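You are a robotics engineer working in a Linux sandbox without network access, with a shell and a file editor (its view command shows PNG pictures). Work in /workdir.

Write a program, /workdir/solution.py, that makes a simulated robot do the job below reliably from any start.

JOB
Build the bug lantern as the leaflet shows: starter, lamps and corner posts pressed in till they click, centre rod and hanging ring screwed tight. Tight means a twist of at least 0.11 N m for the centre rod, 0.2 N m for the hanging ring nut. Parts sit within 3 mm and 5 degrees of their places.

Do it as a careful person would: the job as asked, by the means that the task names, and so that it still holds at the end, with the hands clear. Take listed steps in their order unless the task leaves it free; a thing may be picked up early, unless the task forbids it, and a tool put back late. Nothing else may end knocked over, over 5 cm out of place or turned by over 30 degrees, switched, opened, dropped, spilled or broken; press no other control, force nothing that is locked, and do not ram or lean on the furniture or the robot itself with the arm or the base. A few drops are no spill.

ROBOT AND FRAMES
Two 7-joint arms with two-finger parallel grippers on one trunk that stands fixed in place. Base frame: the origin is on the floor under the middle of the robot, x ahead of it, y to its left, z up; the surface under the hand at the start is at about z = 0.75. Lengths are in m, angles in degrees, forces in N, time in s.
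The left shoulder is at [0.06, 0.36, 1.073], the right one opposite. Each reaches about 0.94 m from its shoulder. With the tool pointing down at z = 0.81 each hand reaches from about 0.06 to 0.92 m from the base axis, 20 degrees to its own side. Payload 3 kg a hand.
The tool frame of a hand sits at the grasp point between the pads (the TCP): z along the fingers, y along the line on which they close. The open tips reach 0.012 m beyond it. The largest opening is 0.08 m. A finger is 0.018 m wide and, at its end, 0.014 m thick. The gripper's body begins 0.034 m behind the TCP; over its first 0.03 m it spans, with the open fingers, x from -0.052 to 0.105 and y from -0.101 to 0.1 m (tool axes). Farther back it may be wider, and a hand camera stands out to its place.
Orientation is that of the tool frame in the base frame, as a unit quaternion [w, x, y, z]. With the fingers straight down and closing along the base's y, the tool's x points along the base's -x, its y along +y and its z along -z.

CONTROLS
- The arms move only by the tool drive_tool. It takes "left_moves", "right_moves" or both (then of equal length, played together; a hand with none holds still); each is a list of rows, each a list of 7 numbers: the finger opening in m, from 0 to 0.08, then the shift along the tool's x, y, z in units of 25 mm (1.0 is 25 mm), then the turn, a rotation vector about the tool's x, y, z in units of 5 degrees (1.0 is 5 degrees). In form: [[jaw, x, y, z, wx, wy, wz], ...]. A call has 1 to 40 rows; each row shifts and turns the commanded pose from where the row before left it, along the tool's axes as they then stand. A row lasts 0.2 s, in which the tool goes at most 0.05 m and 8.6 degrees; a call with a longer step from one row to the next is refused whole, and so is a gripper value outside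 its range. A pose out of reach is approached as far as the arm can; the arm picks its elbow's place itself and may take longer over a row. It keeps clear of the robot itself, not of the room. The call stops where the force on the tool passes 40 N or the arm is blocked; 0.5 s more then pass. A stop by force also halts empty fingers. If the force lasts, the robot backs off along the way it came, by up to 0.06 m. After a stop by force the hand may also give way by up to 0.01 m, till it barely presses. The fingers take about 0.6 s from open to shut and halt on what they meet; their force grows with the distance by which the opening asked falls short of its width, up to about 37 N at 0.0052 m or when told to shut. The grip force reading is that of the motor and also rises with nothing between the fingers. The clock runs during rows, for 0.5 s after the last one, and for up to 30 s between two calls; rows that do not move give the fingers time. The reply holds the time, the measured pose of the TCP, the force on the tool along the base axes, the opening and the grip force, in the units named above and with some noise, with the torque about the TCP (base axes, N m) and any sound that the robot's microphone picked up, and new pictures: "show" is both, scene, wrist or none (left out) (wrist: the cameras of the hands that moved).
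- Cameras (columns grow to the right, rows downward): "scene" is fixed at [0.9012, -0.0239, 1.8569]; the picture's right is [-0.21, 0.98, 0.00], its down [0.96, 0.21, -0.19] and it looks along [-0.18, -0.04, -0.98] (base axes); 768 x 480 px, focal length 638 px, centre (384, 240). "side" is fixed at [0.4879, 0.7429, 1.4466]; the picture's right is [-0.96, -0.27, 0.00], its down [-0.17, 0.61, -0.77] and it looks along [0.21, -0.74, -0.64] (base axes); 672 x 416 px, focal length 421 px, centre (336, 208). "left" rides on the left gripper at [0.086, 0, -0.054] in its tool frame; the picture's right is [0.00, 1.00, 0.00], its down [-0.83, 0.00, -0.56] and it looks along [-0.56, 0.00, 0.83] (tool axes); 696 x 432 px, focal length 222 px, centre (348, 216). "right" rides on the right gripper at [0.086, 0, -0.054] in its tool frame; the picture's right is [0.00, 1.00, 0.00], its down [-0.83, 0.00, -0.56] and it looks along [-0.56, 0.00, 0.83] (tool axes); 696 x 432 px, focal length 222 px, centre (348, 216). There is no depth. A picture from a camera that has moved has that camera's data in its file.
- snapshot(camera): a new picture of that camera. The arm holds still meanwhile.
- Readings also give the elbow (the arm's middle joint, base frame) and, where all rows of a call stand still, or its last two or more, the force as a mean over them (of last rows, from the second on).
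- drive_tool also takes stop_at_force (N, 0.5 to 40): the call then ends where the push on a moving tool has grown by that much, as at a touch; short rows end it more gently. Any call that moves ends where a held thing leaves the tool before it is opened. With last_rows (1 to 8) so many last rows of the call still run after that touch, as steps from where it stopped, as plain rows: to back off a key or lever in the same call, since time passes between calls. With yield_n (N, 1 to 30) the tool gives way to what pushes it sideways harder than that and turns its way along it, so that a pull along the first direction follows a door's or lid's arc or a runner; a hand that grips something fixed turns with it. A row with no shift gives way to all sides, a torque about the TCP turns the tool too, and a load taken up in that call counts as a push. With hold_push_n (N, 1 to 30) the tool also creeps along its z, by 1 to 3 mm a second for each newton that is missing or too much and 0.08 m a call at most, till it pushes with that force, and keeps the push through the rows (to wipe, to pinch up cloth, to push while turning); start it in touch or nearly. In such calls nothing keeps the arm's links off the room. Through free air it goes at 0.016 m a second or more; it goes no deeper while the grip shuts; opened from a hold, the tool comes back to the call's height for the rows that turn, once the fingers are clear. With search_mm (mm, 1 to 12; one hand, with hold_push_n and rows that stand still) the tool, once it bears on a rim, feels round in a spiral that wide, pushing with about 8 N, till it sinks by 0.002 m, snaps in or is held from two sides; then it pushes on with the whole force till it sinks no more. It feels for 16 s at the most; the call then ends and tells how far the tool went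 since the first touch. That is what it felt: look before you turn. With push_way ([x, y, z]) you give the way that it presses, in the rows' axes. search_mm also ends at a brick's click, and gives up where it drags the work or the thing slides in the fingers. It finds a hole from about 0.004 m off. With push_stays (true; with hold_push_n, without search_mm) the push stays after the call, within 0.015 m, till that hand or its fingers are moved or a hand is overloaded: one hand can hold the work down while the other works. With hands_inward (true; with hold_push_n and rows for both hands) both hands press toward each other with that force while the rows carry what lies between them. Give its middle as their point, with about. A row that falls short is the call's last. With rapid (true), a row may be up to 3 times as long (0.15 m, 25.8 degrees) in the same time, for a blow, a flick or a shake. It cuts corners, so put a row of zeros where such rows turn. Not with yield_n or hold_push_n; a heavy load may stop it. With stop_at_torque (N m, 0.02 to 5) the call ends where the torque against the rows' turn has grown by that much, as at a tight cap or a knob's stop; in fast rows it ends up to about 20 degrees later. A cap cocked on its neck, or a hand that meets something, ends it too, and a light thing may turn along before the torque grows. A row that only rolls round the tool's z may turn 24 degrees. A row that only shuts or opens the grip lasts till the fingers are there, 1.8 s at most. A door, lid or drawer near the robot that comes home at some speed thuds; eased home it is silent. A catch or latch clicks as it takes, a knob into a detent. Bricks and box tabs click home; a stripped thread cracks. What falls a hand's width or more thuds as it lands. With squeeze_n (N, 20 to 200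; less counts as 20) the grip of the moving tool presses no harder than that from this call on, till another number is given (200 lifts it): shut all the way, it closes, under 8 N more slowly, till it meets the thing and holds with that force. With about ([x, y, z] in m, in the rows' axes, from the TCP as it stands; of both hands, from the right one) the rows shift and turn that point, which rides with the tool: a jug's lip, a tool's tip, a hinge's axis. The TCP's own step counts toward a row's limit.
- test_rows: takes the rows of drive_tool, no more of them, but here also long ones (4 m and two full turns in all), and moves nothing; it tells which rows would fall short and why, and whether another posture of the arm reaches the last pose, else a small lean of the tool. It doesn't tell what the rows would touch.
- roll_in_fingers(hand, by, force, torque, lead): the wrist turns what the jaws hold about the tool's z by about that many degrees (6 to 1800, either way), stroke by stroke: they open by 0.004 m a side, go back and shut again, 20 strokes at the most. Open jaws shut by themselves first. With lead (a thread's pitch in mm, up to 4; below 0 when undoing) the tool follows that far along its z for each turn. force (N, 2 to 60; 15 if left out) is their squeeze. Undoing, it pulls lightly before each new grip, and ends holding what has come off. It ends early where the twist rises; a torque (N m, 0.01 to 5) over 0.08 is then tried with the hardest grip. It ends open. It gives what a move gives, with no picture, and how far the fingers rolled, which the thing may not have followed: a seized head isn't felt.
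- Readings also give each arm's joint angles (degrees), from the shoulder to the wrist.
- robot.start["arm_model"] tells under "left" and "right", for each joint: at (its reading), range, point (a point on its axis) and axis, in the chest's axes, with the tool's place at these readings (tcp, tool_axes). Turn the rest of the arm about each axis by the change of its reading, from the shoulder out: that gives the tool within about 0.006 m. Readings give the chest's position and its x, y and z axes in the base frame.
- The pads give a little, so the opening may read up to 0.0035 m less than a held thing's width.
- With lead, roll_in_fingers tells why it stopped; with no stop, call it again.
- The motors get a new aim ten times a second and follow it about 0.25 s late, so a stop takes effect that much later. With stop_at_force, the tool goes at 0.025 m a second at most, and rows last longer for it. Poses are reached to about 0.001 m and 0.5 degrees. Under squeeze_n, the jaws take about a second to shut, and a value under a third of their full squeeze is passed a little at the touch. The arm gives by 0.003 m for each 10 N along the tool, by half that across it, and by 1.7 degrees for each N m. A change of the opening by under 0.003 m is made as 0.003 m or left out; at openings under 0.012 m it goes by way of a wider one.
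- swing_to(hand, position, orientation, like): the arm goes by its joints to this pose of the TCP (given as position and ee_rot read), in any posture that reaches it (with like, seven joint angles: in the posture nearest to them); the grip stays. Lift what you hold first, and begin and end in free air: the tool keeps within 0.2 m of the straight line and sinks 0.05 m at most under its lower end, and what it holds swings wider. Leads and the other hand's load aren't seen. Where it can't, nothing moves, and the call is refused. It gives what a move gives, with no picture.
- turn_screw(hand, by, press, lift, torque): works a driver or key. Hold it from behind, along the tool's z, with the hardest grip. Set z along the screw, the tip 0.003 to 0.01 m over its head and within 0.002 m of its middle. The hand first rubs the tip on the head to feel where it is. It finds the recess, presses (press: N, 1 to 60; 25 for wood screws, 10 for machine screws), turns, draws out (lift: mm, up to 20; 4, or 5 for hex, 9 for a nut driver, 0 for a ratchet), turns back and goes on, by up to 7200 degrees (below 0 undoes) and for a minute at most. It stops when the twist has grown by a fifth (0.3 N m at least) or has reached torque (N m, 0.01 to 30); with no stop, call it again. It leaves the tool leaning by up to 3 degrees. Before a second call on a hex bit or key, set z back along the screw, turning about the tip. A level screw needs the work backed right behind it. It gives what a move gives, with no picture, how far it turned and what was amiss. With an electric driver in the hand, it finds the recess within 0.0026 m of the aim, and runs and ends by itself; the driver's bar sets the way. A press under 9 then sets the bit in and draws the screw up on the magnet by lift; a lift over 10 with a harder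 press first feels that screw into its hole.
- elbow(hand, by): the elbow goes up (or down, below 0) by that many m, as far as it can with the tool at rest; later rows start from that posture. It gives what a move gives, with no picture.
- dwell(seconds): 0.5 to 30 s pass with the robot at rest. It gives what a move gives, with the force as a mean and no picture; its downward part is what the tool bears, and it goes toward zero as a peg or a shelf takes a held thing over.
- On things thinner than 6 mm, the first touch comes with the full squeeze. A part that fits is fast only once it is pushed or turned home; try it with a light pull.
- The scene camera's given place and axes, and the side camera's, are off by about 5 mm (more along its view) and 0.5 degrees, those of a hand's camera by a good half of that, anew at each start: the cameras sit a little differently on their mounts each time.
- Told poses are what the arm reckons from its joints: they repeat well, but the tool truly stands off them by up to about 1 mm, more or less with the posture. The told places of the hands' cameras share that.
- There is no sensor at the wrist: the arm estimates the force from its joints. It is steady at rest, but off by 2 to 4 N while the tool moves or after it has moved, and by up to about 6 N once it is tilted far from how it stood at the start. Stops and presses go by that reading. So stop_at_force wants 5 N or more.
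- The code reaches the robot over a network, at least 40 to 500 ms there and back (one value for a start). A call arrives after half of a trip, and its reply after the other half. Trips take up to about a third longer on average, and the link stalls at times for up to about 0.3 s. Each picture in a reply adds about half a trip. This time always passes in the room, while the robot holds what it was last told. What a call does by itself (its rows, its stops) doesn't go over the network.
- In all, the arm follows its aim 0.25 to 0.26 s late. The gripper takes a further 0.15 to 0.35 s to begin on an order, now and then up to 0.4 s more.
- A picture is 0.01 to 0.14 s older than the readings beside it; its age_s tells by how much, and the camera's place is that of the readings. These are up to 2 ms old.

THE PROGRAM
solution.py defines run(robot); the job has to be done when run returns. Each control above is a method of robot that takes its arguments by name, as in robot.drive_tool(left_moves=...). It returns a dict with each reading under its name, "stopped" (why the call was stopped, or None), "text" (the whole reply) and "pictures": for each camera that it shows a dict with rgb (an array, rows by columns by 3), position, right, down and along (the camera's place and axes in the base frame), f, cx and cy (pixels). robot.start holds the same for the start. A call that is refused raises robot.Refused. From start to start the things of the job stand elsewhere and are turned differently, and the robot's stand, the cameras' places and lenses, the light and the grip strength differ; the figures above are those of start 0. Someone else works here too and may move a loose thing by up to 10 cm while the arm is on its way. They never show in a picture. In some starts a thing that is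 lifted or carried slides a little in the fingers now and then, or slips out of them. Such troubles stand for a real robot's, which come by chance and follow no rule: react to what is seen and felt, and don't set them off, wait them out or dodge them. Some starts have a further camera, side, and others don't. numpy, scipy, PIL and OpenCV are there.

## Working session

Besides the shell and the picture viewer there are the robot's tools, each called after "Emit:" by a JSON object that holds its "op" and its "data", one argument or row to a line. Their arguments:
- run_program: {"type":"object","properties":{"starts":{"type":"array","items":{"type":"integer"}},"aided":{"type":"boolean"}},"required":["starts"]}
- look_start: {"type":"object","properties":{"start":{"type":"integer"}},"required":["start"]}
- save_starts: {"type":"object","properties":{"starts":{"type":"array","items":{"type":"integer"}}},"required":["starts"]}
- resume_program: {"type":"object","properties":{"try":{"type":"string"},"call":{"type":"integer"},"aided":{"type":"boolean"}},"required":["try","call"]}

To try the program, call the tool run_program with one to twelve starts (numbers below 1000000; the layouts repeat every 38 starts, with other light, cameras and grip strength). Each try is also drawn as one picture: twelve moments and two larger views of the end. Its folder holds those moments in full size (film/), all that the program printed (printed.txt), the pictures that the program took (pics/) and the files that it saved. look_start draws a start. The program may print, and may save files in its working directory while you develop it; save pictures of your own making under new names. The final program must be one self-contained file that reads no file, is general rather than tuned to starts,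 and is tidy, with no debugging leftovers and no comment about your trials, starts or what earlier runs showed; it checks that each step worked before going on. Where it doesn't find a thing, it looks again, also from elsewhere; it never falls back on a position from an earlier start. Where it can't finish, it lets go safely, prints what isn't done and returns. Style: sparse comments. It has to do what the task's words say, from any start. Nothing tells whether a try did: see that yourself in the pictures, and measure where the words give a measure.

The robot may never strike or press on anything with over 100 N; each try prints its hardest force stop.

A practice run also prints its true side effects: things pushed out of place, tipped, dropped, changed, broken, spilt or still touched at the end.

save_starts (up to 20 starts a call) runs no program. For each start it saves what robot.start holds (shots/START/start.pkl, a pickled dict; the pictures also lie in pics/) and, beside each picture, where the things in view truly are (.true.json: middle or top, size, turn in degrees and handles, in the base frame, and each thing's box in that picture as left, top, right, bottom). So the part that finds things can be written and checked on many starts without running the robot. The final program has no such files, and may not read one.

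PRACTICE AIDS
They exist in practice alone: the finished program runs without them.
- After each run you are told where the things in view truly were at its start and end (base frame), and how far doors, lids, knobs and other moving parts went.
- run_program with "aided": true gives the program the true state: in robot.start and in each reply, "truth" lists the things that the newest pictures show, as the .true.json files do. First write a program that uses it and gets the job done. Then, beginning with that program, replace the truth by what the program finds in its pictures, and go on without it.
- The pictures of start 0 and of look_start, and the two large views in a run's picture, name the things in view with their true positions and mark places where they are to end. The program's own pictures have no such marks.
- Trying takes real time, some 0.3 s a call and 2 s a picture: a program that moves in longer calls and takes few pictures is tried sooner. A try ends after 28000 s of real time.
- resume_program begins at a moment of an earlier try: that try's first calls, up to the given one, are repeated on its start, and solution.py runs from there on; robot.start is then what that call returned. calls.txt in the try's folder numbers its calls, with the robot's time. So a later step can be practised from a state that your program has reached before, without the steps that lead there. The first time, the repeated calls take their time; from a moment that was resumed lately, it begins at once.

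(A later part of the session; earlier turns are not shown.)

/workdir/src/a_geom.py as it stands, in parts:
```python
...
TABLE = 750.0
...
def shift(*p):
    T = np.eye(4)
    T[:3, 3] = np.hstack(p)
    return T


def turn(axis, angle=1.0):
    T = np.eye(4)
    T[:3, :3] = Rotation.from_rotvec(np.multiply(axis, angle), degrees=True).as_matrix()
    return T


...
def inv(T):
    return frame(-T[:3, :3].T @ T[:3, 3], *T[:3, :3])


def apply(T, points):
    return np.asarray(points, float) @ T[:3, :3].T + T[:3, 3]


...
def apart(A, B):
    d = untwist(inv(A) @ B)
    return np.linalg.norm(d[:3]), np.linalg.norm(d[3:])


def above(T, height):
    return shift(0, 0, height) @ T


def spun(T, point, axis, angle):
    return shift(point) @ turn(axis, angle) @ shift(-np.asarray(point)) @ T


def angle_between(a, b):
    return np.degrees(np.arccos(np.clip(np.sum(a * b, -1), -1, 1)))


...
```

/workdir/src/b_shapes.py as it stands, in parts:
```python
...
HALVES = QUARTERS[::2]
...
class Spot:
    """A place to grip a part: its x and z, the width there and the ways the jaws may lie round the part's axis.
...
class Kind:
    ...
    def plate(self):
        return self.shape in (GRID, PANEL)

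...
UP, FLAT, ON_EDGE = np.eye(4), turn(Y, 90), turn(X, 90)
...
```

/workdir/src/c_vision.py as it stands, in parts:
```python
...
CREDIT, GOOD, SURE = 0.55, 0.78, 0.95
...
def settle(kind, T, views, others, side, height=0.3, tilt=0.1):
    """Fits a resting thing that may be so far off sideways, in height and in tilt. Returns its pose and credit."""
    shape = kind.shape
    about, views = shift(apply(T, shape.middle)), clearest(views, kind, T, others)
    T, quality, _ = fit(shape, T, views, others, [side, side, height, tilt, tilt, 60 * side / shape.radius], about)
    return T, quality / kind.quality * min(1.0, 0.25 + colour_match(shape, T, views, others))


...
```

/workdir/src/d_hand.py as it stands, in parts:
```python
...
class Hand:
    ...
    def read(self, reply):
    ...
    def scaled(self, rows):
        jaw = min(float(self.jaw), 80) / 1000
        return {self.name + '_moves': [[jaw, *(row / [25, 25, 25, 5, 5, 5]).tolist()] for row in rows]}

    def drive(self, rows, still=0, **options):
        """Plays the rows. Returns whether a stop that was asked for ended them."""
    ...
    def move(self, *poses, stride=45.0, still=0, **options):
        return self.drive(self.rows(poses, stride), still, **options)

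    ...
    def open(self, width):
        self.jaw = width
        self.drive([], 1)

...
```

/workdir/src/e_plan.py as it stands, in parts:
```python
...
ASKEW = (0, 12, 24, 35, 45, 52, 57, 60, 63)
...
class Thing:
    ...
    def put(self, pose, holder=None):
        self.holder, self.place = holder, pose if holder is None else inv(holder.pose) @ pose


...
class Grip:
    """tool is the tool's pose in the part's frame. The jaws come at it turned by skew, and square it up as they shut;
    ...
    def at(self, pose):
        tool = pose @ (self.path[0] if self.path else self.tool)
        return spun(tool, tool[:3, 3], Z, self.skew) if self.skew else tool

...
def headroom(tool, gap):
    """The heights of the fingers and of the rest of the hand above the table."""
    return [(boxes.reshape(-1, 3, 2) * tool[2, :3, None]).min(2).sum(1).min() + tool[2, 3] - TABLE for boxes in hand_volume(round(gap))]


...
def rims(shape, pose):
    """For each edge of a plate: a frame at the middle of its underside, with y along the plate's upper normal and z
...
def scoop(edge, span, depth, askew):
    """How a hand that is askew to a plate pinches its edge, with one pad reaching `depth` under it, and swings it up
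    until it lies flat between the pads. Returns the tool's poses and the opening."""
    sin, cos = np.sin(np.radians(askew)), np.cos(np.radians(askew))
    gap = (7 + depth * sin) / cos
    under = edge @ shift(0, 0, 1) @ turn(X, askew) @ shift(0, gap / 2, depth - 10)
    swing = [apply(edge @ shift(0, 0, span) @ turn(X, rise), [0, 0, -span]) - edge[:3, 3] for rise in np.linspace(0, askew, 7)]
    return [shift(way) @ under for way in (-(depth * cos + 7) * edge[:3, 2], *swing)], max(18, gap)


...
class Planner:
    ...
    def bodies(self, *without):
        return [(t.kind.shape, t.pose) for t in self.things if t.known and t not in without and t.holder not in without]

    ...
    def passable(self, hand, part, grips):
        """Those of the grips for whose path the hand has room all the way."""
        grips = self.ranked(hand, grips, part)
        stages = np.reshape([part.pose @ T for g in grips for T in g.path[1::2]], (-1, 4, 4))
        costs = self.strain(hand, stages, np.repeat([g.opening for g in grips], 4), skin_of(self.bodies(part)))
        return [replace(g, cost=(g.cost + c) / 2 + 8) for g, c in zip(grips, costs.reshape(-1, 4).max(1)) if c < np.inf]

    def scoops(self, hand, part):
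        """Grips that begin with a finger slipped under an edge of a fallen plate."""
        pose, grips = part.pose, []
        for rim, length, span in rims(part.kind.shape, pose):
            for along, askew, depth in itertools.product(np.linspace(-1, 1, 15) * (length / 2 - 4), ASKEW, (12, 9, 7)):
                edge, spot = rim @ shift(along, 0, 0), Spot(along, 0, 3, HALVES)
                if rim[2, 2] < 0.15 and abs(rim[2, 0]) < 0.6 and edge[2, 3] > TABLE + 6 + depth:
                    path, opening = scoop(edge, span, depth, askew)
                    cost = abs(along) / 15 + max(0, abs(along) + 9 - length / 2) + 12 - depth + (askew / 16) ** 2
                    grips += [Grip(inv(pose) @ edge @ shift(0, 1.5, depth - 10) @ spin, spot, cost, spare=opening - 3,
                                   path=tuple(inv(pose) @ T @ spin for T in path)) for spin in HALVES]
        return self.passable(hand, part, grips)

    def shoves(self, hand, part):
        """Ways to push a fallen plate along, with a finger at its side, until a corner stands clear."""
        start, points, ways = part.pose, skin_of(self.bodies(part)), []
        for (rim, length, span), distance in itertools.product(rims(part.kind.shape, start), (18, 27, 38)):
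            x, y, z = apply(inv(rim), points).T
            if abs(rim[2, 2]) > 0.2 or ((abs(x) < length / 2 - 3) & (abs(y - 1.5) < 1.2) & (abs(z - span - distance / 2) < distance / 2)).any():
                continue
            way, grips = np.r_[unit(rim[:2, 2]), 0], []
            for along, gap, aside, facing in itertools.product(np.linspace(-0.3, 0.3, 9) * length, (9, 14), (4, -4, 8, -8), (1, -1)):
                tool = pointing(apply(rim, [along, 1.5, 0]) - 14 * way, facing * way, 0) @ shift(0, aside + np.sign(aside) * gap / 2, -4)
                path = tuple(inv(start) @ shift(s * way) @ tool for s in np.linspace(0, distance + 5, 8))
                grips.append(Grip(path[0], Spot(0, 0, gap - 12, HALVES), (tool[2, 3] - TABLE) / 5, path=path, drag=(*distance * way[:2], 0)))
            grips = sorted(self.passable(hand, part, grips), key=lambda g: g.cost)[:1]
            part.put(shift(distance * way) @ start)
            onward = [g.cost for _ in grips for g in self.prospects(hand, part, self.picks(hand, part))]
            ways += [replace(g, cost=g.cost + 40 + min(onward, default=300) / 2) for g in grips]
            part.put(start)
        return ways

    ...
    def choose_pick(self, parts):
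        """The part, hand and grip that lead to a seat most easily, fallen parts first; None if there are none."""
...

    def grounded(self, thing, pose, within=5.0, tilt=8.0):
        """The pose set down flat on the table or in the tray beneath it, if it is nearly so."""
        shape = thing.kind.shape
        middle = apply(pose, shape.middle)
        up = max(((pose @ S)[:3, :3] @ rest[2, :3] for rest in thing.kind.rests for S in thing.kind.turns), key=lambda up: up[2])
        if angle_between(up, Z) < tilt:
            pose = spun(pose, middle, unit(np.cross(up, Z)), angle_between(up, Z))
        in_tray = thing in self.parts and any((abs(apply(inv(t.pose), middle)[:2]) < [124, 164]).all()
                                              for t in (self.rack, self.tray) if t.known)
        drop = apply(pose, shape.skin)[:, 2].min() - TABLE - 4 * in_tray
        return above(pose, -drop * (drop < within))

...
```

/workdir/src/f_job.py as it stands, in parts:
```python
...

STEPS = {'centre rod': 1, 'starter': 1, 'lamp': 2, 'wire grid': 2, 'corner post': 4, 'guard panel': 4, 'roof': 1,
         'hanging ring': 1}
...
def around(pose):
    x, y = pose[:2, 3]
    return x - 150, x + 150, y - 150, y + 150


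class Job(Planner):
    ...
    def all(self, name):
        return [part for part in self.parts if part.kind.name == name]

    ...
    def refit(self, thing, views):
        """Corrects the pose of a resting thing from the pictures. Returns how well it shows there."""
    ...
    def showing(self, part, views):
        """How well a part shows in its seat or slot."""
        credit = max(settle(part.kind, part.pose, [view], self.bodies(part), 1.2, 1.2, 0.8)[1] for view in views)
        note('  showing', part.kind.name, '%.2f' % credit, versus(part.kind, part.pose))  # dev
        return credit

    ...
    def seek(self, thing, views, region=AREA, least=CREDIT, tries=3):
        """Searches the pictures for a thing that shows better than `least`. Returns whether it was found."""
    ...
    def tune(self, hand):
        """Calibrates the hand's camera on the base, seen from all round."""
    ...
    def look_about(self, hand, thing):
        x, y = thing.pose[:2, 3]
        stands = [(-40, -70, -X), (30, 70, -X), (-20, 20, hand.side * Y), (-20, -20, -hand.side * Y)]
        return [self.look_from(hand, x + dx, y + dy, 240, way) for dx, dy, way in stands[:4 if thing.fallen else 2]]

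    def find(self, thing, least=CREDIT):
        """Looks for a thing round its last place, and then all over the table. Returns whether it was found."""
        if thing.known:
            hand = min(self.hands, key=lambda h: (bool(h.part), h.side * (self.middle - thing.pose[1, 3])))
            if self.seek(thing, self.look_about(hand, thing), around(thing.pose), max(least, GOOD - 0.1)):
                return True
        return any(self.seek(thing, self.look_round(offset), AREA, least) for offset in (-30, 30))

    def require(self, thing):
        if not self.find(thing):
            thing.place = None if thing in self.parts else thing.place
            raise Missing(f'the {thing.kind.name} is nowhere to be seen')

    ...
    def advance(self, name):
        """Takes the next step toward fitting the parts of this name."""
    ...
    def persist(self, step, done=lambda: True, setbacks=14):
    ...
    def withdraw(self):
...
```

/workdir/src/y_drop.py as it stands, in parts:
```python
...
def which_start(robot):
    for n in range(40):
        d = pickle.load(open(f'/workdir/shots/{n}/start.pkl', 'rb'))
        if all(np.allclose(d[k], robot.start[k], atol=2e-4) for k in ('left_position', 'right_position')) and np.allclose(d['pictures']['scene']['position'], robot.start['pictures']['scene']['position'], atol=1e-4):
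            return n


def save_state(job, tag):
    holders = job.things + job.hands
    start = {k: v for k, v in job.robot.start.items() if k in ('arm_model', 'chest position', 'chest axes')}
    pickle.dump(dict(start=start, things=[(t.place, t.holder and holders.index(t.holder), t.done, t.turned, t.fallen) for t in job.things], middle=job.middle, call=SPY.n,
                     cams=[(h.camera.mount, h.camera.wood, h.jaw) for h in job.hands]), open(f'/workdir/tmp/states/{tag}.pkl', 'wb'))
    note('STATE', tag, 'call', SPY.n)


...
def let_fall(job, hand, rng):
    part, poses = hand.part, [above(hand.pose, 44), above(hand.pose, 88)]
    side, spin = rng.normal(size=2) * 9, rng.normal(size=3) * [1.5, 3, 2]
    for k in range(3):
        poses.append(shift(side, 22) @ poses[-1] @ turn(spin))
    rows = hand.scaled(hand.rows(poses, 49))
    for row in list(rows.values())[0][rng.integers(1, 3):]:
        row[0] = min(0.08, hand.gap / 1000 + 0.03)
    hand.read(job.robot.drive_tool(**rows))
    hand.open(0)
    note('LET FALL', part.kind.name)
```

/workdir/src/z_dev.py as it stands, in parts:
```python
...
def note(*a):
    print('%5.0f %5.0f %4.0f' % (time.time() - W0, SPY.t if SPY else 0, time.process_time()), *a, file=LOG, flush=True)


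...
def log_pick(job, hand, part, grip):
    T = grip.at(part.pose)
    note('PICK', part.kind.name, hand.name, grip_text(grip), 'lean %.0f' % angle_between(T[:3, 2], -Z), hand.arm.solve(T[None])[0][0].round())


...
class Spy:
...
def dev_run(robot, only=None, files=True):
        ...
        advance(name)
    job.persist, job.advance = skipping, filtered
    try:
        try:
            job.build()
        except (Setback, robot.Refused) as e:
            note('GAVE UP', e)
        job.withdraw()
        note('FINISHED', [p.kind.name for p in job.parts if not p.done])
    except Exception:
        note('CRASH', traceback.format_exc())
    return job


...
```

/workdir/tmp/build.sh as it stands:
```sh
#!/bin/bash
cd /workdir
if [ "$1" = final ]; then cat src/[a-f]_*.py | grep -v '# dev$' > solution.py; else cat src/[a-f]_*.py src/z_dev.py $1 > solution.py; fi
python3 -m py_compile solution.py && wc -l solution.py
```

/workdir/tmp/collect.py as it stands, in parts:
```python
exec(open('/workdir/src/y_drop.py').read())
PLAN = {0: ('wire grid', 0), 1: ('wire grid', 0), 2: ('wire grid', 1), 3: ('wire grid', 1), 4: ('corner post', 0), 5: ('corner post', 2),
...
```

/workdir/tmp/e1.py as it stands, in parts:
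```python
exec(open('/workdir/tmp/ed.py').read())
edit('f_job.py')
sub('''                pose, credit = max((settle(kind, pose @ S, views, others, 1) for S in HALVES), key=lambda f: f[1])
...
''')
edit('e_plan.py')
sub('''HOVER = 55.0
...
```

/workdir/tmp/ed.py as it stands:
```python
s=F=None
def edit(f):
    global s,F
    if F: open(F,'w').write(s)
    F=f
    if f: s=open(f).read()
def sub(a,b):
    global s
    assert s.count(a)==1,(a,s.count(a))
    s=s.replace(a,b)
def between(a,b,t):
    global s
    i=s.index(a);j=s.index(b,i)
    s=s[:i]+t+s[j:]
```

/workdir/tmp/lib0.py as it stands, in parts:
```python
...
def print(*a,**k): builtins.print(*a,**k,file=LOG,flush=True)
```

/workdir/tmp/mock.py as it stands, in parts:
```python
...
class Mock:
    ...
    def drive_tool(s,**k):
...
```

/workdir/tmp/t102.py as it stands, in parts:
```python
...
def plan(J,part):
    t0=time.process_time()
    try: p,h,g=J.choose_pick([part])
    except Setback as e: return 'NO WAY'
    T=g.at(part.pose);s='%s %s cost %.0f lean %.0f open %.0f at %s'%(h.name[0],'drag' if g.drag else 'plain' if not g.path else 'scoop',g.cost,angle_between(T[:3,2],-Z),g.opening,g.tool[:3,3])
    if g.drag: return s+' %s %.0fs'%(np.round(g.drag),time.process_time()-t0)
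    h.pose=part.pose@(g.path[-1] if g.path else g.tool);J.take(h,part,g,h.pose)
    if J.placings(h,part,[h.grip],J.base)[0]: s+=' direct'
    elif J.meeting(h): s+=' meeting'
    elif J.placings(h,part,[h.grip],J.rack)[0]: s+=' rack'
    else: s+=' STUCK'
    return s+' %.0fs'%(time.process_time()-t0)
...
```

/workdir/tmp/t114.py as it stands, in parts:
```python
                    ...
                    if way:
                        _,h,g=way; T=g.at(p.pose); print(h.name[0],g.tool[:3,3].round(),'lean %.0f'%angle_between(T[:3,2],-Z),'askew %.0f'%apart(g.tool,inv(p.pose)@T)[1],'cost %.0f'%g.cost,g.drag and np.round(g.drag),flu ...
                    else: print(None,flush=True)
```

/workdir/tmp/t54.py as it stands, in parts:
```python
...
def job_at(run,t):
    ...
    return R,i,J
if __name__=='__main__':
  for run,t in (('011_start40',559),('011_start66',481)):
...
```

```bash
cd /workdir/src; python3 - <<'EOF'
exec(open('/workdir/tmp/ed.py').read())
edit('e_plan.py')
between('    def scoops(self', '    def shoves(', '''    def scoops(self, hand, part):
        """Grips that begin with a finger slipped under an edge of a fallen plate. The other fingertip may catch
        between the bars, unless it lies across them or on a rail."""
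        pose, grips = part.pose, []
        for rim, length, span in rims(part.kind.shape, pose):
            if rim[2, 2] > 0.15 or abs(rim[2, 0]) > 0.6:
                continue
            for along, askew, depth in itertools.product(np.linspace(-1, 1, 19) * (length / 2 - 4), ASKEW, (12, 10, 8, 6.5)):
                edge, spot = rim @ shift(along, 0, 0), Spot(along, 0, 3, HALVES)
                path, opening = scoop(edge, span, depth, askew)
                if headroom(path[1], opening)[0] > self.ground(path[1][:3, 3], 8) + 1.2:
                    catches = abs(rim[:3, 2] @ pose[:3, 0]) > 0.5 and abs(along) < length / 2 - 19
                    cost = abs(along) / 15 + max(0, abs(along) + 9 - length / 2) + 12 - depth + (1 + catches) * (askew / 16) ** 2
                    grips += [Grip(inv(pose) @ edge @ shift(0, 1.5, depth - 10) @ spin, spot, cost, spare=opening - 3,
                                   path=tuple(inv(pose) @ T @ spin for T in path)) for spin in HALVES]
        return self.passable(hand, part, grips)

''')
sub('''        in_tray = thing in self.parts and any((abs(apply(inv(t.pose), middle)[:2]) < [124, 164]).all()
                                              for t in (self.rack, self.tray) if t.known)
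        drop = apply(pose, shape.skin)[:, 2].min() - TABLE - 4 * in_tray
''', '''        drop = apply(pose, shape.skin)[:, 2].min() - TABLE - self.ground(middle) * (thing in self.parts)
''')
sub('''    def grounded(self''', '''    def ground(self, point, margin=0.0):
        """How high the floor of a tray lies above the table there."""
        trays = [t.pose for t in (self.rack, self.tray) if t.known]
        return 4.0 * any((abs(apply(inv(T), point)[:2]) - margin < [124, 164]).all() for T in trays)

    def grounded(self''')
edit('f_job.py')
sub('''            if self.seek(thing, self.look_about(hand, thing), around(thing.pose), max(least, GOOD - 0.1)):
                return True
''', '''            views, enough = self.look_about(hand, thing), max(least, GOOD - 0.1)
            if self.seek(thing, views, around(thing.pose), enough) or (thing not in self.parts and self.refit(thing, views) > enough):
                return True
''')
sub('''        credit = max(settle(part.kind, part.pose, [view], self.bodies(part), 1.2, 1.2, 0.8)[1] for view in views)
''', '''        plays = [(1.2, 1.2, 0.8)] + [(3, 1.2, 3)] * (part.holder is self.rack and part.kind.plate)
        credit = max(settle(part.kind, part.pose, [view], self.bodies(part), *play)[1] for view in views for play in plays)
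''')
edit(None)
EOF
cd ..; cat > tmp/drop5.py <<'EOF'
exec(open('/workdir/src/y_drop.py').read())
CAP = 1000


def topple(job, hand, rng):
    part, side = hand.part, rng.choice([-1, -1, 1])
    hand.move(above(hand.pose, 22))
    hand.move(shift(rng.uniform(-6, 6), side * rng.uniform(0, 6), rng.uniform(0, 8)) @ spun(hand.pose, hand.pose[:3, 3] - 100 * Z, X, -side * rng.uniform(6, 14)) @ turn(rng.normal(size=3) * [0, 2, 2]))
    rows = hand.scaled(hand.rows([above(hand.pose, 8), above(hand.pose, 50), above(hand.pose, 90)], 49))
    for row in list(rows.values())[0]:
        row[0] = 0.03
    hand.read(job.robot.drive_tool(**rows))
    note('LET FALL', part.kind.name)


def run(robot):
    global LOG, DUMP, SPY
    LOG, DUMP = open('log.txt', 'w'), None
    n = which_start(robot)
    SPY = Spy(robot)
    job = Job(SPY)
    rng = np.random.default_rng(n + 5000)

    def fall(name, k):
        job.persist(lambda: job.advance(name), lambda: any(h.part for h in job.hands), 4)
        hand, = [h for h in job.hands if h.part]
        part = hand.part
        if abs(hand.source[2, 2]) < 0.999:
            return
        topple(job, hand, rng)
        part.put(part.pose)
        hand.part, part.fallen = None, True
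        job.require(part)
        hand.drive([], 1)
        save_state(job, f'24_{n}_{name.split()[-1]}{k}')
        note('TRUTH', [(t['centre'], t['tilt']) for t in SPY.truth if t['name'] == name and t['tilt'] > 5], part.holder and 'in slot')
    try:
        job.persist(job.survey, setbacks=6)
        job.persist(job.draw_in_base)
        job.persist(lambda: job.tune(job.hands[0]))
        for name in ('wire grid', 'guard panel'):
            for k in range(STEPS[name]):
                todo = [p for p in job.all(name) if not p.done]
                try:
                    if todo and all(p.holder for p in todo) and (k > 0 or (n + len(todo) // 2) % 2):
                        fall(name, k)
                    if todo:
                        job.persist(lambda: job.advance(name), lambda: any(p.holder is job.base for p in todo), 4)
                except (Setback, robot.Refused) as e:
                    note('GAVE UP', name, e)
                    job.withdraw()
                    for p in job.all(name):
                        p.done = p.done or p.holder is None
                    job.shaken = False
        job.withdraw()
        note('FINISHED')
    except Exception:
        note('CRASH', traceback.format_exc())
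EOF
cat > tmp/exp.py <<'EOF'
name = part.kind.name
hand = job.hands[0]
for p in job.all(name):
    if p is not part: p.done = True
try:
    job.persist(lambda: job.advance(name), lambda: any(h.part for h in job.hands), 2)
except (Setback, robot.Refused) as e:
    note('GAVE UP', name, e)
EOF
cd tmp; cat > t116.py <<'EOF'
exec(open('t54.py').read().split("if __name__")[0])
import time
for run,t in (('023_start8',226),('023_start8',354),('023_start8',423),('023_start8',482),('020_start4',272)):
    R,i,J=job_at(run,t)
    for p in J.all('guard panel'):
        if p.holder is None:
            p.fallen=True
            if run[:3]=='020': p.put(shift(716.9,250.6,772)@turn(X,90))
            t0=time.time(); way=J.choose_pick([p]); c=apply(p.pose,p.kind.shape.middle)
            print(run[4:],t,(c-J.rack.pose[:3,3]).round(),(100*p.pose[:3,2]).round(),'%.0fs'%(time.time()-t0),end=' ')
            if way:
                _,h,g=way; T=g.at(p.pose); print(h.name[0],g.tool[:3,3].round(),'lean %.0f'%angle_between(T[:3,2],-Z),'askew %.0f'%apart(g.tool,inv(p.pose)@T)[1],'cost %.0f'%g.cost,g.drag and np.round(g.drag),flush=True)
            else: print(None,flush=True)
EOF
OMP_NUM_THREADS=1 python3 t116.py
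```

```text
start8 226 [-42. -82.  21.] [   0. -100.    0.] 2s l [-64.   0.  89.] lean 27 askew 63 cost 38 None
start8 354 [-42. -82.  22.] [  -0. -100.    0.] 2s l [-63.   0.  89.] lean 27 askew 63 cost 39 None
start8 423 [-36. -81.  22.] [   0. -100.   -0.] 2s l [-64.   0.  15.] lean 27 askew 63 cost 40 None
start8 482 [-22. -82.  22.] [   1. -100.   -0.] 2s l [-64.  -0.  15.] lean 27 askew 63 cost 39 None
start4 272 [-43. -83.  22.] [   0. -100.    0.] 3s l [-64.   0.  89.] lean 30 askew 60 cost 38 None
```

```bash
cd /workdir/src; python3 - <<'EOF'
exec(open('/workdir/tmp/ed.py').read())
edit('e_plan.py')
sub('gap = (7 + depth * sin) / cos', 'gap = (6 + depth * sin) / cos')
sub('''                    cost = abs(along) / 15 + max(0, abs(along) + 9 - length / 2) + 12 - depth + (1 + catches) * (askew / 16) ** 2
''', '''                    cost = abs(along) / 15 + max(0, abs(along) + 9 - length / 2) + 1.5 * (12 - depth)
                    cost += (1 + catches) * (askew / 18) ** 2 + max(0, askew - 55)
''')
edit(None)
EOF
cd ../tmp; OMP_NUM_THREADS=1 python3 t116.py; cd ..; tmp/build.sh /workdir/tmp/drop5.py
```

```text
start8 226 [-42. -82.  21.] [   0. -100.    0.] 2s l [-64.   0.  89.] lean 27 askew 63 cost 43 None
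start8 354 [-42. -82.  22.] [  -0. -100.    0.] 2s l [-63.   0.  89.] lean 30 askew 60 cost 42 None
start8 423 [-36. -81.  22.] [   0. -100.   -0.] 2s l [-64.   0.  15.] lean 30 askew 60 cost 42 None
start8 482 [-22. -82.  22.] [   1. -100.   -0.] 2s l [-64.  -0.  15.] lean 30 askew 60 cost 42 None
start4 272 [-43. -83.  22.] [   0. -100.    0.] 3s l [-62.   0.  89.] lean 30 askew 60 cost 40 None
2448 solution.py
```

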